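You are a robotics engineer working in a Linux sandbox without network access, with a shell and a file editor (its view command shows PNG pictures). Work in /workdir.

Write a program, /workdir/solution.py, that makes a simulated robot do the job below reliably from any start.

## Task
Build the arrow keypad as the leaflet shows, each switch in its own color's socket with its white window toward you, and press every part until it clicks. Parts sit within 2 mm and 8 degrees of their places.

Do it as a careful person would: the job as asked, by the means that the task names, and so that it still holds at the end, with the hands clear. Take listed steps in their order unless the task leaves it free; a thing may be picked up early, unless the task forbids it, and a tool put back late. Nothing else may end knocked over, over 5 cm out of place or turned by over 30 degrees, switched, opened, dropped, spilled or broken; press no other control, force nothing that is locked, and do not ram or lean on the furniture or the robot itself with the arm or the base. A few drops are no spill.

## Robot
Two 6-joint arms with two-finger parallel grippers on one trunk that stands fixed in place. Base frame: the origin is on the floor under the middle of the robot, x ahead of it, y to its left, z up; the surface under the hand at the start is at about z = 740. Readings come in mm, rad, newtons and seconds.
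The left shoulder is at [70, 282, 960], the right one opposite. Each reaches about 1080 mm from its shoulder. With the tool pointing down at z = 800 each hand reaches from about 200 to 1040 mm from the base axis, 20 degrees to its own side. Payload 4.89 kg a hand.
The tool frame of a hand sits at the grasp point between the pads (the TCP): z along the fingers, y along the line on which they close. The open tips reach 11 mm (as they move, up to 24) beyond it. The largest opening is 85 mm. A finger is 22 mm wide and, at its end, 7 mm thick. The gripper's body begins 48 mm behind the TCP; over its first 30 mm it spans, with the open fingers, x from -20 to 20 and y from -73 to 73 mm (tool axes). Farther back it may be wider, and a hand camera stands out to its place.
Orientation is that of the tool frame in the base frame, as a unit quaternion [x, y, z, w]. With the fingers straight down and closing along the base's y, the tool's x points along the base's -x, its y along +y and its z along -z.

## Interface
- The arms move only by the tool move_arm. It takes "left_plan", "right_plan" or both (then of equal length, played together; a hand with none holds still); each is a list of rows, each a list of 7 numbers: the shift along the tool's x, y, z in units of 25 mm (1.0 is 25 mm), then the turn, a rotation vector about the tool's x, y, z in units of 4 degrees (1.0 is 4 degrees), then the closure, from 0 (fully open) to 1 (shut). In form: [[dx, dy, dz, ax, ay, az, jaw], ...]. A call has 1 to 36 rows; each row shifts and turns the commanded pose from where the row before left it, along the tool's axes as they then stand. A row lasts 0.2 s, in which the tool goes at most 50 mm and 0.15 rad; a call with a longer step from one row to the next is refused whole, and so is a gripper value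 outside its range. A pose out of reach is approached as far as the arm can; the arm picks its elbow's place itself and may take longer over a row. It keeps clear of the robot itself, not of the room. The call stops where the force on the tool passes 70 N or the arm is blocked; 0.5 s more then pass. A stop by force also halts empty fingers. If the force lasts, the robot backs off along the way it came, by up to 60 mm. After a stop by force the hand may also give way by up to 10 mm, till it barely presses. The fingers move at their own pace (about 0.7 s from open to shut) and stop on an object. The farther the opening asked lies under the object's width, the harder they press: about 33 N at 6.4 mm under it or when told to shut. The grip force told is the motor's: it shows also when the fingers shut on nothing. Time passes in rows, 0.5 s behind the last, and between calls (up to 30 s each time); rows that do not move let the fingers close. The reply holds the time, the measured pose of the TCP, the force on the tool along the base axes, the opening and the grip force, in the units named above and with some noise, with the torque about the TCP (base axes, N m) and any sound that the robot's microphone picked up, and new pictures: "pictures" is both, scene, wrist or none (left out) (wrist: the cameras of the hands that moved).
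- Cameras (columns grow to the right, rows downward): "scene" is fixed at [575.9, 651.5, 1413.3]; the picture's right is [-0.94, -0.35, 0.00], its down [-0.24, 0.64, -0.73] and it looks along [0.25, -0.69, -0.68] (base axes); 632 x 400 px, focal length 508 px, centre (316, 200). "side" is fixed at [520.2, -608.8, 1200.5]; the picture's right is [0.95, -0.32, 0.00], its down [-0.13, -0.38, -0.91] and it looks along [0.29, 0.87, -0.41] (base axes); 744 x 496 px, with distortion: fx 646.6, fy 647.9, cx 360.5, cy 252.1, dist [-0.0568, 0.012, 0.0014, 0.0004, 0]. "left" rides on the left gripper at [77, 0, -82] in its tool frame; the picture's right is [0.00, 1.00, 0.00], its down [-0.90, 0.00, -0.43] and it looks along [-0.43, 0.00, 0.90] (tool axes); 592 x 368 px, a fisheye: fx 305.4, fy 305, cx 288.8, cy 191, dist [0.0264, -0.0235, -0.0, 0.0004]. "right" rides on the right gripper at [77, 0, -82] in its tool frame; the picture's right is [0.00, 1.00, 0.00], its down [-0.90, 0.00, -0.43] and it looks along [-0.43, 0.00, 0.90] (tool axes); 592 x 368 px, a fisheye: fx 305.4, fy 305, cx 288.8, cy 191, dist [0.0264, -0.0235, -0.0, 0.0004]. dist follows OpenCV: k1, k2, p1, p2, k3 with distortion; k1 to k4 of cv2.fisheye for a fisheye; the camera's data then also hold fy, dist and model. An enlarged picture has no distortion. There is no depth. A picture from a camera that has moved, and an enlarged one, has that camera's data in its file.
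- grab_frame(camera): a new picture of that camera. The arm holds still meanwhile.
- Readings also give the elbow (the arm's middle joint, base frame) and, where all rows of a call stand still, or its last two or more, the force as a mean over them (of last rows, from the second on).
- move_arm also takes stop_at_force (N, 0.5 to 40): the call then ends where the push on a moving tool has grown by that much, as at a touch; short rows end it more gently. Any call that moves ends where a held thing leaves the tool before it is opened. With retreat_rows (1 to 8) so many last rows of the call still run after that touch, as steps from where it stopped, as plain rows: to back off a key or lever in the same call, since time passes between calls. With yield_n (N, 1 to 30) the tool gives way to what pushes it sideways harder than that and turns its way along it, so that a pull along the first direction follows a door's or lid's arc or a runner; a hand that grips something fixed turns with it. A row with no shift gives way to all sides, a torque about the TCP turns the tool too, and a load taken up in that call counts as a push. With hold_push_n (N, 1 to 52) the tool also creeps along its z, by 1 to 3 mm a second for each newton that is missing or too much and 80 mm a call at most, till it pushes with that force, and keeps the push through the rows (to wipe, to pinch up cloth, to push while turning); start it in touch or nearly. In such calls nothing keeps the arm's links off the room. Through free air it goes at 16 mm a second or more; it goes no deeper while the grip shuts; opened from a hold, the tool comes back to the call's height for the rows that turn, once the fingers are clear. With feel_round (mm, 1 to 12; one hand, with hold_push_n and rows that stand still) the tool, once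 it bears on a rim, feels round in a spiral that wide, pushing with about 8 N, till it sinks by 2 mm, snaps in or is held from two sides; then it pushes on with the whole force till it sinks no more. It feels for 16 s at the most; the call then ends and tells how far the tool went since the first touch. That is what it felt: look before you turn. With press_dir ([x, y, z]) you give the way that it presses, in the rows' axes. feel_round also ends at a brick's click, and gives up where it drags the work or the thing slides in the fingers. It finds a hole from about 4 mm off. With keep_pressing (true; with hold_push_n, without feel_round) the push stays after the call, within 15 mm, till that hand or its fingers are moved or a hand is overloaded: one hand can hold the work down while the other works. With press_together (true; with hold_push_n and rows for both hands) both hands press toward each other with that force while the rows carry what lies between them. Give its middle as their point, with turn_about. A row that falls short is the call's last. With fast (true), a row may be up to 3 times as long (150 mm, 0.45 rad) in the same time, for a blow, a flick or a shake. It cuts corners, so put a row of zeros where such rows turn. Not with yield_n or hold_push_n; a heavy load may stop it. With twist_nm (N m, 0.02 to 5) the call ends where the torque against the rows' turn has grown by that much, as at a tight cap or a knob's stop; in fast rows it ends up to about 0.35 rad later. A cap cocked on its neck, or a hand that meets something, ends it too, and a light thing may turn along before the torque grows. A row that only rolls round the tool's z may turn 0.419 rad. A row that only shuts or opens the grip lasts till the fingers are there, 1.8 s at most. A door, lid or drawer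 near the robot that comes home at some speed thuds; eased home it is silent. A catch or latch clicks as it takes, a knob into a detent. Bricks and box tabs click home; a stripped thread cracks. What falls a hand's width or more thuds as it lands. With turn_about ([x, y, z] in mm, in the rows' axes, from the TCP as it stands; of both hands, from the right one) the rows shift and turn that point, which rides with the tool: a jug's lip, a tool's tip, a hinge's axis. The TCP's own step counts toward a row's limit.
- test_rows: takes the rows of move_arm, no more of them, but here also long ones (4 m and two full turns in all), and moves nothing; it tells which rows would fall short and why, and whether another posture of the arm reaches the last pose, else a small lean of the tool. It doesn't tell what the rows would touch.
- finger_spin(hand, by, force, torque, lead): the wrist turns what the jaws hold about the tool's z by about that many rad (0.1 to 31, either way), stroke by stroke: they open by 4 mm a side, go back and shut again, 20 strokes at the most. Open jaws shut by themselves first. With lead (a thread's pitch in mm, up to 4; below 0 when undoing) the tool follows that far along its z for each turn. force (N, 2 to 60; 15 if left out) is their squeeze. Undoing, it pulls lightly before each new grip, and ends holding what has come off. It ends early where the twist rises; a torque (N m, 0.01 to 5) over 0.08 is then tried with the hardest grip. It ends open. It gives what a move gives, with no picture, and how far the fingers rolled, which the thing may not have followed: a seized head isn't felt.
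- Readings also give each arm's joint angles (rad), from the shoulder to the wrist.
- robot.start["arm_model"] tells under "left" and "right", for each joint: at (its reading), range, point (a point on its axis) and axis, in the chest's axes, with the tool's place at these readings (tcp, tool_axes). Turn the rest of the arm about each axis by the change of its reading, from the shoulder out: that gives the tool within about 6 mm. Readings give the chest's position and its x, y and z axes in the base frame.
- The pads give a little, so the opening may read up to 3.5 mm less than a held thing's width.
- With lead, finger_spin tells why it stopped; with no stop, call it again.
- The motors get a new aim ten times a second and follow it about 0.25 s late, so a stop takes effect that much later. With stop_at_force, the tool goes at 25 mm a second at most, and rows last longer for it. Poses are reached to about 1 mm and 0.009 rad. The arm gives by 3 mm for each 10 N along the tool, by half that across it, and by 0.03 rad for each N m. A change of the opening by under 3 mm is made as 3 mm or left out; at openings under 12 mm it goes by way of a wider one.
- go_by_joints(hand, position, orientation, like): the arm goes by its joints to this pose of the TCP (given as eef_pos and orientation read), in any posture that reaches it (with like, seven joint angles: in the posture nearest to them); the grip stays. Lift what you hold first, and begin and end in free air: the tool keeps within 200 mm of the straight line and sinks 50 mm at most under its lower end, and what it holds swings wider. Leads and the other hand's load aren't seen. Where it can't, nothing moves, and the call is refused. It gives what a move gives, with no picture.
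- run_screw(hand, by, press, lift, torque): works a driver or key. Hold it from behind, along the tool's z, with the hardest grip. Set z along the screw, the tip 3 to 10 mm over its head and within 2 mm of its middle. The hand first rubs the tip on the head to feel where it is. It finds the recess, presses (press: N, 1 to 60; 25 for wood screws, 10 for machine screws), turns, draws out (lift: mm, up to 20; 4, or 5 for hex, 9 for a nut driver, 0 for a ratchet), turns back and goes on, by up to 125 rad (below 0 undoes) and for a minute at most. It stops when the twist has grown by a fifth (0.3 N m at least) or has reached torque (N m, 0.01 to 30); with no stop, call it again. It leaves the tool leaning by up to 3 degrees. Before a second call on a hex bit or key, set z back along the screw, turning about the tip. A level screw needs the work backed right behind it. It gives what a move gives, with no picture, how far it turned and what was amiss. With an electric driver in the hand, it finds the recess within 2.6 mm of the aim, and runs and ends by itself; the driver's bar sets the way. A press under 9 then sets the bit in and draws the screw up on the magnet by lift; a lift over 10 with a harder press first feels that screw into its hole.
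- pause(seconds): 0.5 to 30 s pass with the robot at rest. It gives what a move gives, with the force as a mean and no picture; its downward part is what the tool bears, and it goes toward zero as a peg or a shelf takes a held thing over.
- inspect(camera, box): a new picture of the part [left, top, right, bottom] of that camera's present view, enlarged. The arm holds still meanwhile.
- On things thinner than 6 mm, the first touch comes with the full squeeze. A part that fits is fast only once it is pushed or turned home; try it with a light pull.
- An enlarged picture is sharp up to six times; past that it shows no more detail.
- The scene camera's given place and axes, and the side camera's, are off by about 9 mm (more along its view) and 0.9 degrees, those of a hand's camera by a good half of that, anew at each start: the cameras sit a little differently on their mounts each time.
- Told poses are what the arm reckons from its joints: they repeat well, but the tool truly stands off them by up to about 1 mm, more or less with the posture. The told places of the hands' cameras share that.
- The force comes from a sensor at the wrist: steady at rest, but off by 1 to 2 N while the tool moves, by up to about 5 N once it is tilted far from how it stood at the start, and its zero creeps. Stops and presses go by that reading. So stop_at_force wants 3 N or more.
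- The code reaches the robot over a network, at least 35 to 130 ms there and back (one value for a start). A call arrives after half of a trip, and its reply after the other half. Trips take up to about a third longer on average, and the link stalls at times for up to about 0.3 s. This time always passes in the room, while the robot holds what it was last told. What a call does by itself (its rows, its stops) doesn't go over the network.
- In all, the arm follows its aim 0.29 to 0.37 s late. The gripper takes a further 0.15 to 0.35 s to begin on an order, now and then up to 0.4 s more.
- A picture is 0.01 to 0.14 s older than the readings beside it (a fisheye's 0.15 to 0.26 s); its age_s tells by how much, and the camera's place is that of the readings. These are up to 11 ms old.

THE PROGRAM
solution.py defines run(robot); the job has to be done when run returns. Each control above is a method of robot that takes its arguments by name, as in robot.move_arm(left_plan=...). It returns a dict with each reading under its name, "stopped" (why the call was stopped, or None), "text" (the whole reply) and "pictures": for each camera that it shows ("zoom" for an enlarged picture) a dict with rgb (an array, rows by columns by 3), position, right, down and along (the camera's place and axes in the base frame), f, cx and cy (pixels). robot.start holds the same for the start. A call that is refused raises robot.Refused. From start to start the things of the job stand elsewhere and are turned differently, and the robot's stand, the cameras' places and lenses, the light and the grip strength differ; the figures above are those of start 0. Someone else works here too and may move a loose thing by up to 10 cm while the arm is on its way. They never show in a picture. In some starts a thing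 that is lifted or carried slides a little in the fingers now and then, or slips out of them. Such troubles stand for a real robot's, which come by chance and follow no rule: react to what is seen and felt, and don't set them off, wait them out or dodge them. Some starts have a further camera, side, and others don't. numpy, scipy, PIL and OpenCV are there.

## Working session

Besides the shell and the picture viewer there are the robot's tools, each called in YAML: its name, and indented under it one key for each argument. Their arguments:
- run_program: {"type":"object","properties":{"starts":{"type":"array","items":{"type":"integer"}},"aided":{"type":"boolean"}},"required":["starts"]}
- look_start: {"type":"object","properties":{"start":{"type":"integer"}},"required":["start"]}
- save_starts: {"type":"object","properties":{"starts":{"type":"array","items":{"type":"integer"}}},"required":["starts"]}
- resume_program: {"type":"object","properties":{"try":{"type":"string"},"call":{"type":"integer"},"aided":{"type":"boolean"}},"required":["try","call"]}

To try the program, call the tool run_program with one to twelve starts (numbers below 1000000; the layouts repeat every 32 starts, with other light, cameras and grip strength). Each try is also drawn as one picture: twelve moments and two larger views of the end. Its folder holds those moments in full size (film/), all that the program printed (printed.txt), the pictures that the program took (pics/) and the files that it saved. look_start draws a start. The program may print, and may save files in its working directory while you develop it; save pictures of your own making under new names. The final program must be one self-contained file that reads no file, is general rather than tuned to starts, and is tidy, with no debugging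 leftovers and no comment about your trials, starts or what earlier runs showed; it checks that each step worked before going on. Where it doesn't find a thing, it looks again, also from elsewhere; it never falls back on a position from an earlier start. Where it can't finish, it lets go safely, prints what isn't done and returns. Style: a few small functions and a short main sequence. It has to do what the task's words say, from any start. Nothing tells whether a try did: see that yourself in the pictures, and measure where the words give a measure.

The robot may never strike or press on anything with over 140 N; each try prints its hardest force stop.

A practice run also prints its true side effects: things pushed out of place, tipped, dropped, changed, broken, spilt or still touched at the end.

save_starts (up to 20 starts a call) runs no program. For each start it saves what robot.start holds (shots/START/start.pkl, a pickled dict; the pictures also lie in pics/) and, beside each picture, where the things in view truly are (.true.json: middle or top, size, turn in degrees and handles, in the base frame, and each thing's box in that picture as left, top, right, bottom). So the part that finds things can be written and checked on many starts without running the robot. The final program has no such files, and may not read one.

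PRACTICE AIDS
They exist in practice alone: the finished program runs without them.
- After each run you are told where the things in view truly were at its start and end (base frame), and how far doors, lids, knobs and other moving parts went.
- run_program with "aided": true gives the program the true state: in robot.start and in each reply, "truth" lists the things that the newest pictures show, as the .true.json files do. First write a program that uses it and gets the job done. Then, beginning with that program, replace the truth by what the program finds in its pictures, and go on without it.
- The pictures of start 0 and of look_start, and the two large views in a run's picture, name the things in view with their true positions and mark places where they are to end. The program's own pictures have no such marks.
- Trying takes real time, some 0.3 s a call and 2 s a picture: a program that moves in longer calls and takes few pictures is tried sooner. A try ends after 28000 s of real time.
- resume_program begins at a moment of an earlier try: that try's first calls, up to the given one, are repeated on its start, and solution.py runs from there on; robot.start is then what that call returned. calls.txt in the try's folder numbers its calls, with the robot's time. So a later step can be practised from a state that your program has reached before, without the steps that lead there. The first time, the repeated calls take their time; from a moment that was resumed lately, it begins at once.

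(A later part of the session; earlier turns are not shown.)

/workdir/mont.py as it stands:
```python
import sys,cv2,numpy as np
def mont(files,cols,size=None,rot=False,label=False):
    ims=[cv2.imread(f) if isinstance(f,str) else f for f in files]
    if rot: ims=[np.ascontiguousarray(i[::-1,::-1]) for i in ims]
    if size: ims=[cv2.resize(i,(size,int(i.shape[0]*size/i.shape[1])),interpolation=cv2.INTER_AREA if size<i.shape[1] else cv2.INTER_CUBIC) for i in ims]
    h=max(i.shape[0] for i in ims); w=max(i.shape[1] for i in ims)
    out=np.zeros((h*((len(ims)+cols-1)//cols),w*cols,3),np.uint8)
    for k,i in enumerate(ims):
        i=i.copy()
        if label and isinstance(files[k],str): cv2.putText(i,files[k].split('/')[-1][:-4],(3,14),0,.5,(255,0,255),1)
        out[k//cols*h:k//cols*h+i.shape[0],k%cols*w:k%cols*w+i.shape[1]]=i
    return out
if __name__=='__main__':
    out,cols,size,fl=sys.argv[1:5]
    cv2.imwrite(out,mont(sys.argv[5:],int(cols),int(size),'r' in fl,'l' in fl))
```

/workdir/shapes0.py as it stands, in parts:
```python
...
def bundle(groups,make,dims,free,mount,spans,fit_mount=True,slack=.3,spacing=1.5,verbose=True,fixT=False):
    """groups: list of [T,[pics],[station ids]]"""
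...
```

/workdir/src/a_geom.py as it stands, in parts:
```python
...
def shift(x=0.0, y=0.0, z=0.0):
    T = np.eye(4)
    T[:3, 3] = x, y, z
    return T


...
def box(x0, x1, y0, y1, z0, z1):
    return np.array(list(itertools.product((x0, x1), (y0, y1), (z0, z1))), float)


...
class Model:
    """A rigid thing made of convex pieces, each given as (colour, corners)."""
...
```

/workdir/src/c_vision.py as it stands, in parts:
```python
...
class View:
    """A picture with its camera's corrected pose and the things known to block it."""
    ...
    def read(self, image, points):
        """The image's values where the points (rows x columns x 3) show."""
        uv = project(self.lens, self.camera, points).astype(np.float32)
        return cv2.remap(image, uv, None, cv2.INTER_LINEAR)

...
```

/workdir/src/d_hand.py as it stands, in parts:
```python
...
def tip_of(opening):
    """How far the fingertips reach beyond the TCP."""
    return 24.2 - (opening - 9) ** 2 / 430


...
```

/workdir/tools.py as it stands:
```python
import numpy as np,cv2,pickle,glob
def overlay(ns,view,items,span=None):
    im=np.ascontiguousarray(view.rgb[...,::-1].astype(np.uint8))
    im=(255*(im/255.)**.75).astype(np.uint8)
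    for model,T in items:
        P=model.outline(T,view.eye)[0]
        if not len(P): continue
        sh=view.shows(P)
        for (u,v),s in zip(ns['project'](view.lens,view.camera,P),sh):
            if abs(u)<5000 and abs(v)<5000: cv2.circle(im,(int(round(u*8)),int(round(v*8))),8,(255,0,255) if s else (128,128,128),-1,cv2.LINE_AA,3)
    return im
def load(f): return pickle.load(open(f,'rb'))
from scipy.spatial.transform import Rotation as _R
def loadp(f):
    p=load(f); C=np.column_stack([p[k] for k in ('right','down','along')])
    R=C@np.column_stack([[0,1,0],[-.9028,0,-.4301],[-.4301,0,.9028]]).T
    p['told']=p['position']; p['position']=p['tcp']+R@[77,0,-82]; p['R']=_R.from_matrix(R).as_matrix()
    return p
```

View /workdir/v/a.png

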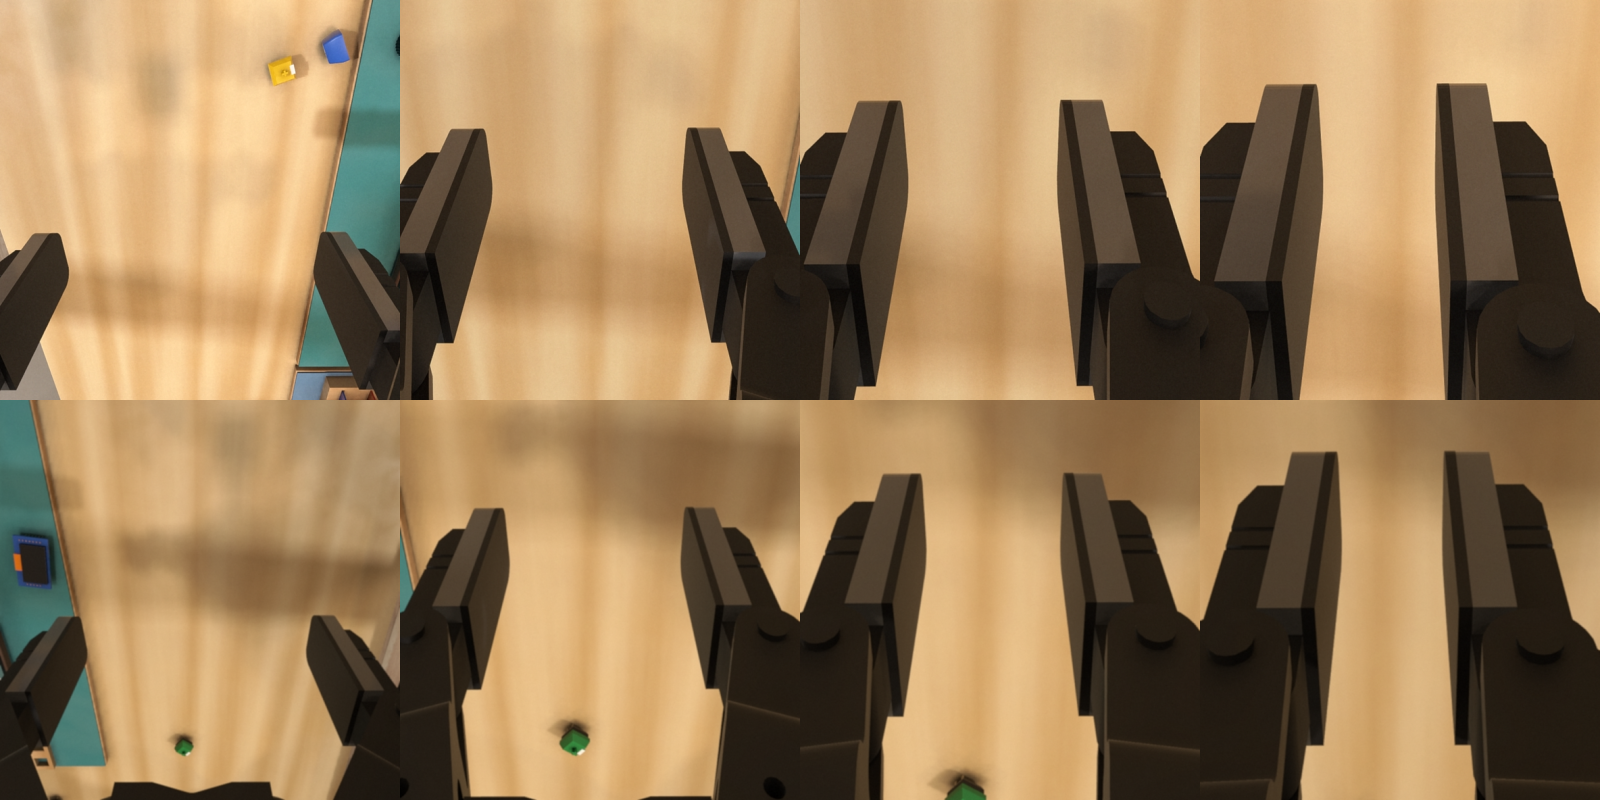

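```bash
cd /workdir; export OMP_NUM_THREADS=1 OPENBLAS_NUM_THREADS=1; cat > m_fing.py <<'E'
from shapes0 import *
exec(open('src/d_hand.py').read())
import shapes0
MM=load('mounts.pkl')
_cm=shapes0.colour_masks
def cm(rgb):
    m=_cm(rgb); s=cv2.GaussianBlur(rgb,(0,0),.8)+8
    m['finger']=np.clip(.5+4*np.maximum(np.log(s[...,2]/s[...,0])+.42,np.log(70/s.max(2))),0,1); return m
shapes0.colour_masks=cm
F0=dict(hw=11,e=0,t=7.5,tip=0,r=4,L=37.5,fx=7,ft=14,fz=7,fc=2.5)
def fing(w):
    def make(d):
        P=[]; tip=tip_of(w)+d['tip']; r=d['r']
        prof=[(s*(d['hw']-r+r*np.cos(a)),tip-r+r*np.sin(a)) for s in (-1,1) for a in np.radians([0,30,60,90])]+[(s*d['hw'],tip-d['L']) for s in (-1,1)]
        for s in (-1,1):
            P.append(('finger',np.array([(x,s*(w/2+y),z) for x,z in prof for y in (d['e'],d['t'])])))
            P.append(('finger',np.array([(x*d['fx'],s*(w/2+y),z) for x in (-1,1) for y,z in ((5,tip-d['fz']),(d['ft']-d['fc'],tip-d['fz']),(d['ft'],tip-d['fz']-d['fc']),(d['ft'],tip-40),(5,tip-40))])))
        return P
    return make
def knuckles(w):
    tip=tip_of(w)
    return Model([('x',box(-14,14,s*(w/2+2),s*(w/2+30),tip-80,tip-36)) for s in (-1,1)],50)
if __name__=='__main__':
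  ims=[]
  for w in (85,45,26,16):
    res=[]
    for (s,side),M in MM.items():
        if (s,side) in ((11,'left'),(17,'left')): continue
        p=load(f'runs/010_start{s}/{side}_fing{w}.pkl'); p['blockers']=[(knuckles(p['width']),p['tool'])]
        mk=fing(p['width'])
        g=[[p['tool'].copy(),[p],[0]]]
        d,_,S=bundle(g,mk,F0,['t','r','fx','ft','fz','tip','hw','e'][:5],M,(2,1.2,.7,.5,.5),fit_mount=False,slack=2,spacing=.8,verbose=False,fixT=True)
        res.append(np.r_[p['tool'][:3,:3].T@S[0],[d[k] for k in F0]])
        if s==28 and side=='right': ims.append(overlay(globals(),View(p,M,p['blockers']),[(Model(mk(d)),shift(*S[0])@p['tool'])]))
    print(w,list(F0),'\n',np.round(np.mean(res,0),2),'\n',np.round(np.std(res,0),2))
  cv2.imwrite('v/a.png',mont(ims,4,450))
E
python3 m_fing.py
```

```text
85 ['hw', 'e', 't', 'tip', 'r', 'L', 'fx', 'ft', 'fz', 'fc'] 
 [ 0.13  0.13  0.31 11.    0.    8.04  0.    4.71 37.5   6.75 13.69  6.99
  2.5 ] 
 [0.33 0.22 0.46 0.   0.   0.4  0.   0.25 0.   0.2  0.12 0.17 0.  ]
45 ['hw', 'e', 't', 'tip', 'r', 'L', 'fx', 'ft', 'fz', 'fc'] 
 [ 0.4   0.05  0.47 11.    0.    7.39  0.    5.01 37.5   7.   13.42  6.75
  2.5 ] 
 [0.13 0.03 0.34 0.   0.   0.72 0.   0.35 0.   0.13 0.08 0.06 0.  ]
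26 ['hw', 'e', 't', 'tip', 'r', 'L', 'fx', 'ft', 'fz', 'fc'] 
 [ 3.000e-01  2.000e-02 -2.000e-02  1.100e+01  0.000e+00  7.480e+00
  0.000e+00  4.560e+00  3.750e+01  7.240e+00  1.341e+01  6.710e+00
  2.500e+00] 
 [0.38 0.06 0.59 0.   0.   0.48 0.   0.29 0.   0.18 0.09 0.07 0.  ]
16 ['hw', 'e', 't', 'tip', 'r', 'L', 'fx', 'ft', 'fz', 'fc'] 
 [ 0.19  0.04 -0.12 11.    0.    7.5   0.    4.41 37.5   7.32 13.15  6.67
  2.5 ] 
 [0.23 0.48 0.24 0.   0.   0.11 0.   0.31 0.   0.17 0.32 0.15 0.  ]
```

View /workdir/v/a.png

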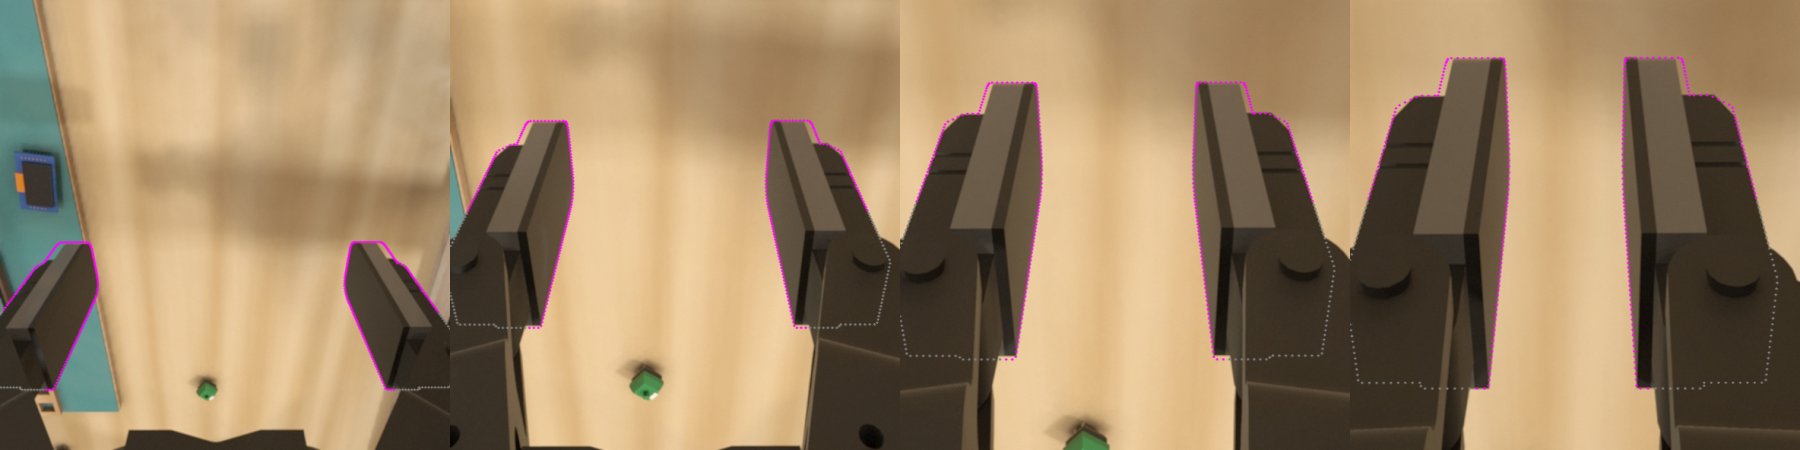

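```bash
cd /workdir && ls && ls src runs v && cat src/a_geom.py && cat src/c_vision.py
```

```text
__pycache__
case_fit.pkl
case_fit2.pkl
collect.py
m_case.py
m_case2.py
m_fing.py
mont.py
mounts.pkl
pics
rb.py
runs
shapes0.py
shots
solution.py
src
start0
tools.py
v
runs:
003_start0
004_start0
005_start4
006_start0
007_start0
008_start0
009_start5
010_start0
010_start11
010_start17
010_start28

src:
a_geom.py
c_vision.py
d_hand.py

v:
a.png
b.png
f016.png
f026.png
f045.png
f085.png
f2816.png
f2826.png
f2845.png
f2885.png
import itertools

import cv2
import numpy as np
from scipy.spatial import ConvexHull
from scipy.spatial.transform import Rotation

X, Y, Z = np.eye(3)


# ---------------------------------------------------------------- poses (4 x 4, mm)

def shift(x=0.0, y=0.0, z=0.0):
    T = np.eye(4)
    T[:3, 3] = x, y, z
    return T


def turn(axis, degrees):
    T = np.eye(4)
    T[:3, :3] = cv2.Rodrigues(np.radians(degrees) * np.asarray(axis, float))[0]
    return T


def inv(T):
    return np.linalg.inv(T)


def apply(T, points):
    return np.asarray(points, float) @ T[:3, :3].T + T[:3, 3]


def unit(v):
    return v / (np.linalg.norm(v, axis=-1, keepdims=True) + 1e-12)


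def nudge(T, step):
    """T shifted by step[:3] and turned about its own origin by step[3:] (rad), in base axes."""
    out = shift(*(T[:3, 3] + step[:3]))
    out[:3, :3] = cv2.Rodrigues(step[3:])[0] @ T[:3, :3]
    return out


def gap(A, B):
    """The step that nudges A onto B."""
    return np.r_[B[:3, 3] - A[:3, 3], Rotation.from_matrix(B[:3, :3] @ A[:3, :3].T).as_rotvec()]


def apart(A, B):
    """Distance (mm) and angle (degrees) between two poses."""
    step = gap(A, B)
    return np.linalg.norm(step[:3]), np.degrees(np.linalg.norm(step[3:]))


def tilt_of(T):
    return np.degrees(np.arccos(np.clip(T[2, 2], -1, 1)))


def yaw_of(T):
    return np.degrees(np.arctan2(T[1, 0] - T[0, 1], T[0, 0] + T[1, 1]))


# ---------------------------------------------------------------- shapes

def box(x0, x1, y0, y1, z0, z1):
    return np.array(list(itertools.product((x0, x1), (y0, y1), (z0, z1))), float)


def squares(*levels, bevel=0.0):
    """A stack of (half width, height) squares, with cut corners."""
    return np.array([(sx * (w - a), sy * (w - b), z) for w, z in levels for a, b in ((bevel, 0), (0, bevel))
                     for sx in (-1, 1) for sy in (-1, 1)], float)


def discs(*levels, at=(0, 0), sides=24):
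    """A stack of (radius, height) circles."""
    angles = np.arange(sides) * 2 * np.pi / sides
    return np.array([(at[0] + r * np.cos(a), at[1] + r * np.sin(a), z) for r, z in levels for a in angles])


class Model:
    """A rigid thing made of convex pieces, each given as (colour, corners)."""

    def __init__(self, pieces, spacing=0.8):
        self.pieces = pieces
        self.colours = np.array([colour for colour, _ in pieces] + ["none"])
        self.corners = np.vstack([corners for _, corners in pieces])
        self.centre = (self.corners.min(0) + self.corners.max(0)) / 2
        self.radius = np.linalg.norm(self.corners - self.centre, axis=1).max()
        planes, edges = [], []
        for index, (_, corners) in enumerate(pieces):
            hull = ConvexHull(corners)
            normals = hull.equations[:, :3]
            planes.append(np.unique(hull.equations.round(5) + 0.0, axis=0))
            for face, k in itertools.product(range(len(normals)), range(3)):
                other = hull.neighbors[face, k]
                if other > face and normals[face] @ normals[other] < 0.9999:
                    a, b = corners[np.delete(hull.simplices[face], k)]
                    count = int(round(np.linalg.norm(b - a) / spacing))
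                    edges += [np.r_[a + (b - a) * (i + 0.5) / count, unit(b - a), normals[face], normals[other], index]
                              for i in range(count)]
        self.planes = np.vstack(planes).astype(np.float32)
        self.first_plane = np.cumsum([0] + [len(p) for p in planes[:-1]])
        self.edges = np.array(edges)

    def cast(self, T, eye, targets):
        """For each ray from eye through a target: the piece met first (-1 for none) and its distance."""
        back = inv(T)
        eye = apply(back, eye)
        slope = self.planes[:, :3] @ unit(apply(back, targets) - eye).T.astype(np.float32) + 1e-9
        reach = -(self.planes[:, :3] @ eye.astype(np.float32) + self.planes[:, 3])[:, None] / slope
        enter = np.maximum.reduceat(np.where(slope < 0, reach, 0), self.first_plane)
        leave = np.minimum.reduceat(np.where(slope > 0, reach, np.inf), self.first_plane)
        enter[enter >= leave] = np.inf
        distance = enter.min(0)
        return np.where(np.isfinite(distance), enter.argmin(0), -1), distance

    def outline(self, T, eye):
        """Points on the visible colour borders, with outward normals and the colours inside and outside."""
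        eye_here = apply(inv(T), eye)
        ray = self.edges[:, :3] - eye_here
        edges = self.edges[(ray * self.edges[:, 6:9]).sum(1) * (ray * self.edges[:, 9:12]).sum(1) < 0]
        normal = unit(np.cross(edges[:, 3:6], edges[:, :3] - eye_here))
        normal *= np.sign((normal * (edges[:, 6:9] + edges[:, 9:12])).sum(1))[:, None]
        points, normal = apply(T, edges[:, :3]), normal @ T[:3, :3].T
        inner, outer = self.cast(T, eye, np.vstack([points - 0.15 * normal, points + 0.35 * normal]))[0].reshape(2, -1)
        keep = (inner == edges[:, 12]) & (self.colours[inner] != self.colours[outer])
        return points[keep], normal[keep], self.colours[inner[keep]], self.colours[outer[keep]]


# ---------------------------------------------------------------- pictures

def colour_masks(rgb):
    """A soft 0..1 picture for each colour of the kit."""
    smooth = cv2.GaussianBlur(rgb, (0, 0), 0.8) + 8
    r, b = np.log(smooth[..., 0] / smooth[..., 1]), np.log(smooth[..., 2] / smooth[..., 1])
    value = np.log(smooth.max(2) / 62)

    def all_of(*margins):
        return np.clip(0.5 + 4 * np.minimum.reduce(margins), 0, 1)

    return {"red": all_of(r - 0.62, b + 0.5 + 0.3 * (r - 1)),
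            "yellow": all_of(-0.8 - b, 0.5 - r, r + 0.1),
            "green": all_of(-0.2 - r, -0.36 - b),
            "blue": all_of(b - 0.17, 0.12 - r),
            "purple": all_of(b - 0.15, r - 0.12),
            "teal": all_of(-0.18 - r, b + 0.3, 0.15 - b),
            "black": all_of(0.4 * (0.3 - value), r + 0.22, 0.42 - r - 0.3 * np.minimum(value, 0), b + 0.36, 0.25 - b)}


class View:
    """A picture with its camera's corrected pose and the things known to block it."""

    def __init__(self, picture, mount, blockers=()):
        self.lens = picture
        self.rgb = picture["rgb"].astype(np.float32)
        self.masks = colour_masks(self.rgb)
        self.camera = told_camera(picture) @ mount
        self.blockers = list(blockers)

    @property
    def eye(self):
        return self.camera[:3, 3]

    def read(self, image, points):
        """The image's values where the points (rows x columns x 3) show."""
        uv = project(self.lens, self.camera, points).astype(np.float32)
        return cv2.remap(image, uv, None, cv2.INTER_LINEAR)

    def shows(self, points):
        """Which points lie inside the picture and unblocked."""
        uv = project(self.lens, self.camera, points)
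        seen = ((uv > 4) & (uv < np.array(self.rgb.shape[1::-1]) - 5)).all(-1)
        distance = np.linalg.norm(points - self.eye, axis=-1)
        for model, T in self.blockers:
            seen[seen] = model.cast(T, self.eye, points[seen])[1] > distance[seen]
        return seen

    def screen(self, centre, radius, count):
        """A square grid of points around centre that faces the camera."""
        across = unit(np.cross(self.camera[:3, 1], centre - self.eye))
        down = unit(np.cross(centre - self.eye, across))
        steps = np.linspace(-radius, radius, count)
        return centre + steps[:, None, None] * down + steps[None, :, None] * across


def told_camera(picture):
    T = shift(*picture["position"])
    T[:3, :3] = Rotation.from_matrix(np.column_stack([picture[k] for k in ("right", "down", "along")])).as_matrix()
    return T


def project(lens, camera, points):
    local = apply(inv(camera), points)
    if lens.get("model") == "fisheye":
        radius = np.hypot(local[..., 0], local[..., 1]) + 1e-9
        angle = np.arctan2(radius, local[..., 2])
        scale = angle * np.polyval([*lens["dist"][::-1], 1], angle ** 2) / radius
    else:
        scale = 1 / np.maximum(local[..., 2], 1)
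    return local[..., :2] * scale[..., None] * (lens["f"], lens.get("fy", lens["f"])) + (lens["cx"], lens["cy"])


# ---------------------------------------------------------------- fitting models to pictures

def trace(view, model, T, span):
    """Seeks the model's outline within span mm: points, normals, offsets found (mm) and their weights."""
    points, normals, inner, outer = model.outline(T, view.eye)
    known = np.isin(inner, list(view.masks)) | np.isin(outer, list(view.masks))
    keep = known & view.shows(points - 0.3 * normals) & view.shows(points + 0.5 * normals)
    points, normals, inner, outer = points[keep], normals[keep], inner[keep], outer[keep]
    if len(points) < 3:
        return points, normals, np.zeros(len(points)), np.zeros(len(points))
    pixel = np.linalg.norm(points - view.eye, axis=1) / view.lens["f"]
    steps = np.maximum(span, 5 * pixel)[:, None] * np.linspace(-1.25, 1.25, 41)
    lines = points[:, None] + steps[..., None] * normals[:, None]
    profile = np.zeros(steps.shape)
    for colour in set(inner) & set(view.masks):
        profile[inner == colour] = view.read(view.masks[colour], lines[inner == colour])
    for colour in set(outer) & set(view.masks):
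        use = (outer == colour) & ~np.isin(inner, list(view.masks))
        if use.any():
            profile[use] = -view.read(view.masks[colour], lines[use])
    total = np.cumsum(profile, axis=1)
    drop = (2 * total[:, 5:-5] - total[:, :-10] - total[:, 10:]) / 5
    best = (drop * np.exp(-0.5 * np.linspace(-0.9, 0.9, 31) ** 2)).argmax(1)
    rows = np.arange(len(points))
    offsets = (steps[rows, best + 5] + steps[rows, best + 6]) / 2
    for _ in range(2 if span < 1 else 0):
        steps = offsets[:, None] + pixel[:, None] * np.linspace(-4, 4, 17)
        colours = view.read(view.rgb, points[:, None] + steps[..., None] * normals[:, None])
        colours -= colours[:, -2:].mean(1, keepdims=True)
        contrast = colours[:, :2].mean(1, keepdims=True)
        inside = np.clip((colours * contrast).sum(2) / ((contrast ** 2).sum(2) + 1e-6), 0, 1)
        offsets += (inside.sum(1) / 2 - 4.25) * pixel
    return points, normals, offsets, np.clip(2 * drop[rows, best] - 0.4, 0, 1)


def refine(views, model, T, spans=(3, 2, 1.2, 0.7, 0.5, 0.5), trust=(30, 60), slack=0.3):
    """Fits the model's pose to the views. trust: how far off T may be (mm, degrees); slack: a camera's place (mm)."""
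    start, shifts, found = T, np.zeros((len(views), 3)), 0.0
    prior = np.r_[np.broadcast_to(trust[0], 3), np.radians(np.broadcast_to(trust[1], 3)), [slack] * shifts.size] ** -2.0
    for span in spans:
        rows, offsets, weights = [], [], []
        for i, view in enumerate(views):
            points, normals, offset, weight = trace(view, model, shift(*shifts[i]) @ T, span)
            row = np.zeros((len(points), len(prior)))
            row[:, :3] = row[:, 6 + 3 * i:9 + 3 * i] = normals
            row[:, 3:6] = np.cross(points - T[:3, 3], normals)
            rows.append(row), offsets.append(offset), weights.append(weight)
        rows, offsets, weights = np.vstack(rows), np.concatenate(offsets), np.concatenate(weights)
        step, home = np.zeros(len(prior)), np.r_[gap(T, start), -shifts.ravel()]
        for scale in span * np.array([1, 0.5, 0.3, 0.2]):
            weight = weights / (1 + ((offsets - rows @ step) / scale) ** 2) ** 2 / (0.6 * span) ** 2
            step = np.linalg.solve(rows.T @ (rows * weight[:, None]) + np.diag(prior),
                                   rows.T @ (weight * offsets) + prior * home)
        T, shifts = nudge(T, step[:6]), shifts + step[6:].reshape(-1, 3)
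        found = (weights * (abs(offsets - rows @ step) < 0.25 + 0.1 * span)).sum() / max(len(weights), 20)
    return T, found
```

```bash
cd /workdir && cat src/d_hand.py && cat shapes0.py && cat tools.py && cat collect.py
```

```text
# ---------------------------------------------------------------- the arms

DOWN = turn(Y, 180)
CAMERA = shift(77, 0, -82) @ turn(Y, -25.47) @ turn(Z, 90)
UPPER_ARM, FOREARM, SIDE_STEP, WRIST_LINK, TOOL_LENGTH = 425, 392, 134, 100, 242


def tip_of(opening):
    """How far the fingertips reach beyond the TCP."""
    return 24.2 - (opening - 9) ** 2 / 430


class Hand:
    """One arm: its reach, its moves and its camera."""

    def __init__(self, robot, side):
        self.robot, self.side, self.reply = robot, side, robot.start
        self.shoulder = np.add(robot.start["chest position"], robot.start["arm_model"][side]["point"][0])
        self.aim, self.jaw, self.mount = self.pose, 0.0, np.eye(4)

    @property
    def pose(self):
        T = shift(*self.reply[self.side + "_eef_pos"])
        T[:3, :3] = Rotation.from_quat(self.reply[self.side + "_orientation"]).as_matrix()
        return T

    @property
    def opening(self):
        return self.reply[self.side + "_width"]

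    def wrist(self, place, direction):
        """For a TCP place and tool direction: the wrist's frame at zero roll, and the arm plane's normal."""
        centre = place - TOOL_LENGTH * direction
        out = centre - self.shoulder
        side_step = SIDE_STEP * np.sign(self.shoulder[1])
        heading = np.arctan2(out[1], out[0]) + np.arcsin(np.clip(side_step / np.hypot(*out[:2]), -1, 1))
        normal = np.array([-np.sin(heading), np.cos(heading), 0])
        back = unit(np.cross(normal, direction))
        T = shift(*centre)
        T[:3, :3] = np.column_stack([back, np.cross(direction, back), direction])
        return T, normal

    def roll(self, T):
        """The last joint's angle in degrees."""
        return yaw_of(inv(self.wrist(T[:3, 3], T[:3, 2])[0]) @ T)

    def stretch(self, T):
        """The arm's length in use as a share of the whole; over 1 where a joint would near its end."""
        wrist, normal = self.wrist(T[:3, 3], T[:3, 2])
        if abs(yaw_of(inv(wrist) @ T)) > 169 or abs(normal @ T[:3, 2]) > 0.86:
            return 2.0
        out = apply(wrist, WRIST_LINK * X) - self.shoulder
        length = np.linalg.norm(out - normal * (out @ normal))
        return length / (UPPER_ARM + FOREARM - 8) if length > 200 else 2.0

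    def path(self, start, goal, step=45.0):
        """Poses, one a row, along a straight line, rolling the way that the last joint allows."""
        rolls = self.roll(start), self.roll(goal)
        turning = abs(rolls[1] - rolls[0]) + np.degrees(np.arccos(min(start[:3, 2] @ goal[:3, 2], 1)))
        count = int(max(apart(start, goal)[0] / step, turning / 7)) + 1
        while True:
            poses = []
            for s in np.linspace(0, 1, count + 1):
                between = (1 - s) * start + s * goal
                wrist = self.wrist(between[:3, 3], unit(between[:3, 2]))[0]
                poses.append(wrist @ shift(z=TOOL_LENGTH) @ turn(Z, (1 - s) * rolls[0] + s * rolls[1]))
            if max(apart(a, b)[1] for a, b in zip(poses, poses[1:])) < 8.3:
                return poses[1:]
            count += 1

    def play(self, poses, **options):
        """Runs the poses as rows. Returns whether all of them ran."""
        for first in range(0, len(poses), 36):
            chunk = [self.aim] + poses[first:first + 36]
            steps = [gap(np.eye(4), inv(a) @ b) for a, b in zip(chunk, chunk[1:])]
            rows = [[*(s[:3] / 25).tolist(), *(np.degrees(s[3:]) / 4).tolist(), self.jaw] for s in steps]
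            self.reply = self.robot.move_arm(**{self.side + "_plan": rows}, **options)
            if self.reply["stopped"] or apart(self.pose, chunk[-1])[0] > 15:
                self.aim = self.pose
                return False
            self.aim = nudge(chunk[-1], 0.15 * gap(chunk[-1], self.pose))
        return True

    def move(self, *goals, step=45.0, rest=0, **options):
        poses = [self.aim]
        for goal in goals:
            poses += self.path(poses[-1], goal, step)
        return self.play(poses[1:] + poses[-1:] * rest, **options)

    def open_to(self, opening):
        """Sets the opening that the next rows ask for."""
        self.jaw = float(np.clip(1 - opening / 85.2, 0, 1))

    def picture(self, point=None, radius=0):
        """The camera's whole picture, or an enlarged one of radius mm around point, with the tool's pose then."""
        if point is None:
            picture = self.robot.grab_frame(camera=self.side)["pictures"][self.side]
        else:
            lens, camera = self.robot.start["pictures"][self.side], self.pose @ CAMERA @ self.mount
            size = np.array(lens["rgb"].shape[1::-1])
            half = np.clip(lens["f"] * radius / np.linalg.norm(point - camera[:3, 3]), 50, size[1] / 2)
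            middle = np.clip(project(lens, camera, np.asarray(point, float)), half, size - half)
            box = np.r_[middle - half, middle + half].round().astype(int).tolist()
            picture = self.robot.inspect(camera=self.side, box=box)["pictures"]["zoom"]
        tool = told_camera(picture) @ inv(CAMERA)
        tool[:3, 3] = self.pose[:3, 3]
        return picture, tool


exec(open('/workdir/src/a_geom.py').read()); exec(open('/workdir/src/c_vision.py').read())
from tools import *
from mont import mont
CASE0=dict(kx=12,ky=-30,kp=22,fr=10.25,fi=7.9,cx=-60,cy=1,cp=8.89,cw=2.2,cl=27,ch=8.5,dx=-1,dy=32,dp=19,dl1=10.5,dl2=8,sx=79,sy=45,sr=2.4,sh=1,px=84,py=50,hx=64,hy1=-12,hy2=28)
def case_pieces(d):
    P=[('white',box(-d['px'],d['px'],-d['py'],d['py'],-1.5,0))]
    for c,(i,j) in dict(yellow=(-1,0),blue=(0,0),green=(1,0),red=(0,1)).items():
        o=np.array([d['kx']+i*d['kp'],d['ky']+j*d['kp'],0])
        P+=[(c,o+squares((d['fr'],0),(d['fr'],.02))),('white',o+squares((d['fi'],0),(d['fi'],.04)))]
    w=d['cw']
    for s in (-1,1):
        x=d['cx']+s*d['cp']; P.append(('black',box(x-w,x+w,d['cy']-d['cl'],d['cy']+d['cl'],0,d['ch'])))
        x=d['dx']+s*d['dp']; l=d['dl1'] if s<0 else d['dl2']; P.append(('black',box(x-w,x+w,d['dy']-l,d['dy']+l,0,d['ch'])))
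        for t in (-1,1): P.append(('black',discs((d['sr'],0),(d['sr'],d['sh']),at=(s*d['sx'],t*d['sy']),sides=12)))
    return P
def carry(pieces,pieces2,model,T,pts):
    """displacement of outline points when the pieces' corners change (nearest edge, linear)"""
    loc=apply(inv(T),pts)
    from scipy.spatial import cKDTree
    idx=cKDTree(model.edges[:,:3]).query(loc)[1]
    out=np.zeros_like(loc)
    for k in np.unique(model.edges[idx,12]).astype(int):
        A,B=pieces[k][1],pieces2[k][1]
        if np.abs(A-B).max()<1e-9: continue
        for m in np.where(model.edges[idx,12]==k)[0]:
            t=model.edges[idx[m],3:6]; s=(A-loc[m])@t; off=np.linalg.norm(A-loc[m]-s[:,None]*t,axis=1)<1e-3
            i=np.where(off&(s<0))[0]; j=np.where(off&(s>0))[0]
            if not len(i) or not len(j): continue
            i=i[s[i].argmax()]; j=j[s[j].argmin()]; f=-s[i]/(s[j]-s[i])
            out[m]=(B[i]-A[i])*(1-f)+(B[j]-A[j])*f
    return out@T[:3,:3].T
def bundle(groups,make,dims,free,mount,spans,fit_mount=True,slack=.3,spacing=1.5,verbose=True,fixT=False):
    """groups: list of [T,[pics],[station ids]]"""
    dims=dict(dims)
    st=sorted({s for g in groups for s in g[2]}); S={s:np.zeros(3) for s in st}
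    for span in spans:
        pieces=make(dims); model=Model(pieces,spacing)
        alt=[make({**dims,k:dims[k]+.01}) for k in free]
        n=6+len(free)+6*len(groups)+3*len(st); R=[];O=[];W=[]
        for gi,(T,pics,ids) in enumerate(groups):
            for p,s in zip(pics,ids):
                v=View(p,mount,p.get('blockers',())); Ts=shift(*S[s])@T
                pts,nr,off,w=trace(v,model,Ts,span)
                if len(pts)<3: continue
                r=np.zeros((len(pts),n)); C=v.camera[:3,:3]
                if fit_mount:
                    r[:,:3]=-nr@C; r[:,3:6]=-np.cross(pts-v.eye,nr)@C
                for k,a in enumerate(alt): r[:,6+k]=(carry(pieces,a,model,Ts,pts)*nr).sum(1)/.01
                o=6+len(free)+6*gi
                if not fixT: r[:,o:o+3]=nr; r[:,o+3:o+6]=np.cross(pts-T[:3,3],nr)
                o=6+len(free)+6*len(groups)+3*st.index(s); r[:,o:o+3]=nr
                R.append(r);O.append(off);W.append(w)
        R=np.vstack(R);O=np.concatenate(O);W=np.concatenate(W)
        pr=np.r_[[10]*3,[.03]*3,[1]*len(free),[30,30,30,1,1,1]*len(groups),[slack]*3*len(st)]**-2.
        home=np.zeros(n); home[n-3*len(st):]=-np.concatenate([S[s] for s in st]); x=np.zeros(n)
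        for sc in span*np.array([1,.5,.3,.2]):
            w=W/(1+((O-R@x)/sc)**2)**2/(.6*span)**2
            x=np.linalg.solve(R.T@(R*w[:,None])+np.diag(pr),R.T@(w*O)+pr*home)
        mount=mount@nudge(np.eye(4),x[:6])
        for k,f in enumerate(free): dims[f]+=x[6+k]
        for gi,g in enumerate(groups): g[0]=nudge(g[0],x[6+len(free)+6*gi:][:6])
        for i,s in enumerate(st): S[s]+=x[6+len(free)+6*len(groups)+3*i:][:3]
        if verbose: print(span,'med res %.3f'%np.median(abs(O-R@x)[W>.5]),'n',len(W),'ok %.2f'%W.mean())
    return dims,mount,S
def ps(T):
    g=gap(np.eye(4),T); return str(np.round(g[:3],2))+str(np.round(np.degrees(g[3:]),2))
import numpy as np,cv2,pickle,glob
def overlay(ns,view,items,span=None):
    im=np.ascontiguousarray(view.rgb[...,::-1].astype(np.uint8))
    im=(255*(im/255.)**.75).astype(np.uint8)
    for model,T in items:
        P=model.outline(T,view.eye)[0]
        if not len(P): continue
        sh=view.shows(P)
        for (u,v),s in zip(ns['project'](view.lens,view.camera,P),sh):
            if abs(u)<5000 and abs(v)<5000: cv2.circle(im,(int(round(u*8)),int(round(v*8))),8,(255,0,255) if s else (128,128,128),-1,cv2.LINE_AA,3)
    return im
def load(f): return pickle.load(open(f,'rb'))
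from scipy.spatial.transform import Rotation as _R
def loadp(f):
    p=load(f); C=np.column_stack([p[k] for k in ('right','down','along')])
    R=C@np.column_stack([[0,1,0],[-.9028,0,-.4301],[-.4301,0,.9028]]).T
    p['told']=p['position']; p['position']=p['tcp']+R@[77,0,-82]; p['R']=_R.from_matrix(R).as_matrix()
    return p
for f in ('a_geom','c_vision','d_hand'): exec(open(f'/workdir/src/{f}.py').read())
import pickle
def run(robot):
    H={s:Hand(robot,s) for s in ('left','right')}
    truth={}
    for t in robot.start['truth']: truth[t['name'],tuple(t['centre'])]=t
    def keep(h,name,P,r,t=None):
        p,tool=h.picture(P,r); p=dict(p); p['tool']=tool; p['told']=p['position']; p['position']=(tool@CAMERA)[:3,3]; p['width']=h.opening; p['truth']=t; p['side']=h.side
        pickle.dump(p,open(name+'.pkl','wb'))
    def lookpose(P,dist,yaw,pitch):
        R=turn(Z,yaw)@turn(Y,pitch)@DOWN; C=R@CAMERA
        return shift(*(P-dist*C[:3,2]-C[:3,3]))@R
    c=[t for t in truth.values() if t['name']=='keypad case'][0]
    for side,other in (('left','right'),('right','left')):
        h=H[side]; o=H[other]; sg=1 if side=='left' else -1
        o.move(shift(380,-560*sg,1050)@DOWN)
        P=np.array([*c['centre'][:2],770.])
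        for i,(yaw,pitch) in enumerate(((0,10),(0,-25),(90,5),(90,-20),(-90,5),(-90,-20),(130*-sg,5))):
            T=lookpose(P,190,yaw,pitch)
            if h.stretch(T)>.99: print('skip',side,i); continue
            ok=h.move(T,rest=3); print(side,i,ok,np.round(gap(T,h.pose)[:3],1),round(h.roll(T)),np.degrees(h.reply[side+'_joint angles'][6]).round())
            keep(h,f'{side}_case{i}',P,80,c)
        h.move(shift(P[0]-230,100*sg,900)@turn(Z,90*-sg)@DOWN)
        for w in (85.2,45,26,16):
            h.open_to(w); h.play([h.aim]*8)
            keep(h,f'{side}_fing{int(w)}',apply(h.pose,(0,0,10)),w/2+18)
        h.open_to(85.2)
        for k,t in enumerate(truth.values()):
            if not any(n in t['name'] for n in ('switch','keycap','knob','module')): continue
            P=np.array(t['centre'])
            if (P[1]>c['centre'][1])!=(sg>0): continue
            n=0
            for yaw,pitch in ((60,-15),(-60,-15),(0,15),(0,-30),(0,-10),(30,-25),(-30,-25)):
                T=lookpose(P,165,yaw,pitch)
                if h.stretch(T)>.99 or n>=4: continue
                h.move(T,rest=3); keep(h,f"part_{t['name'].replace(' ','-')}_{k}_{n}",P,32 if 'module' in t['name'] else 20,t); n+=1
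```

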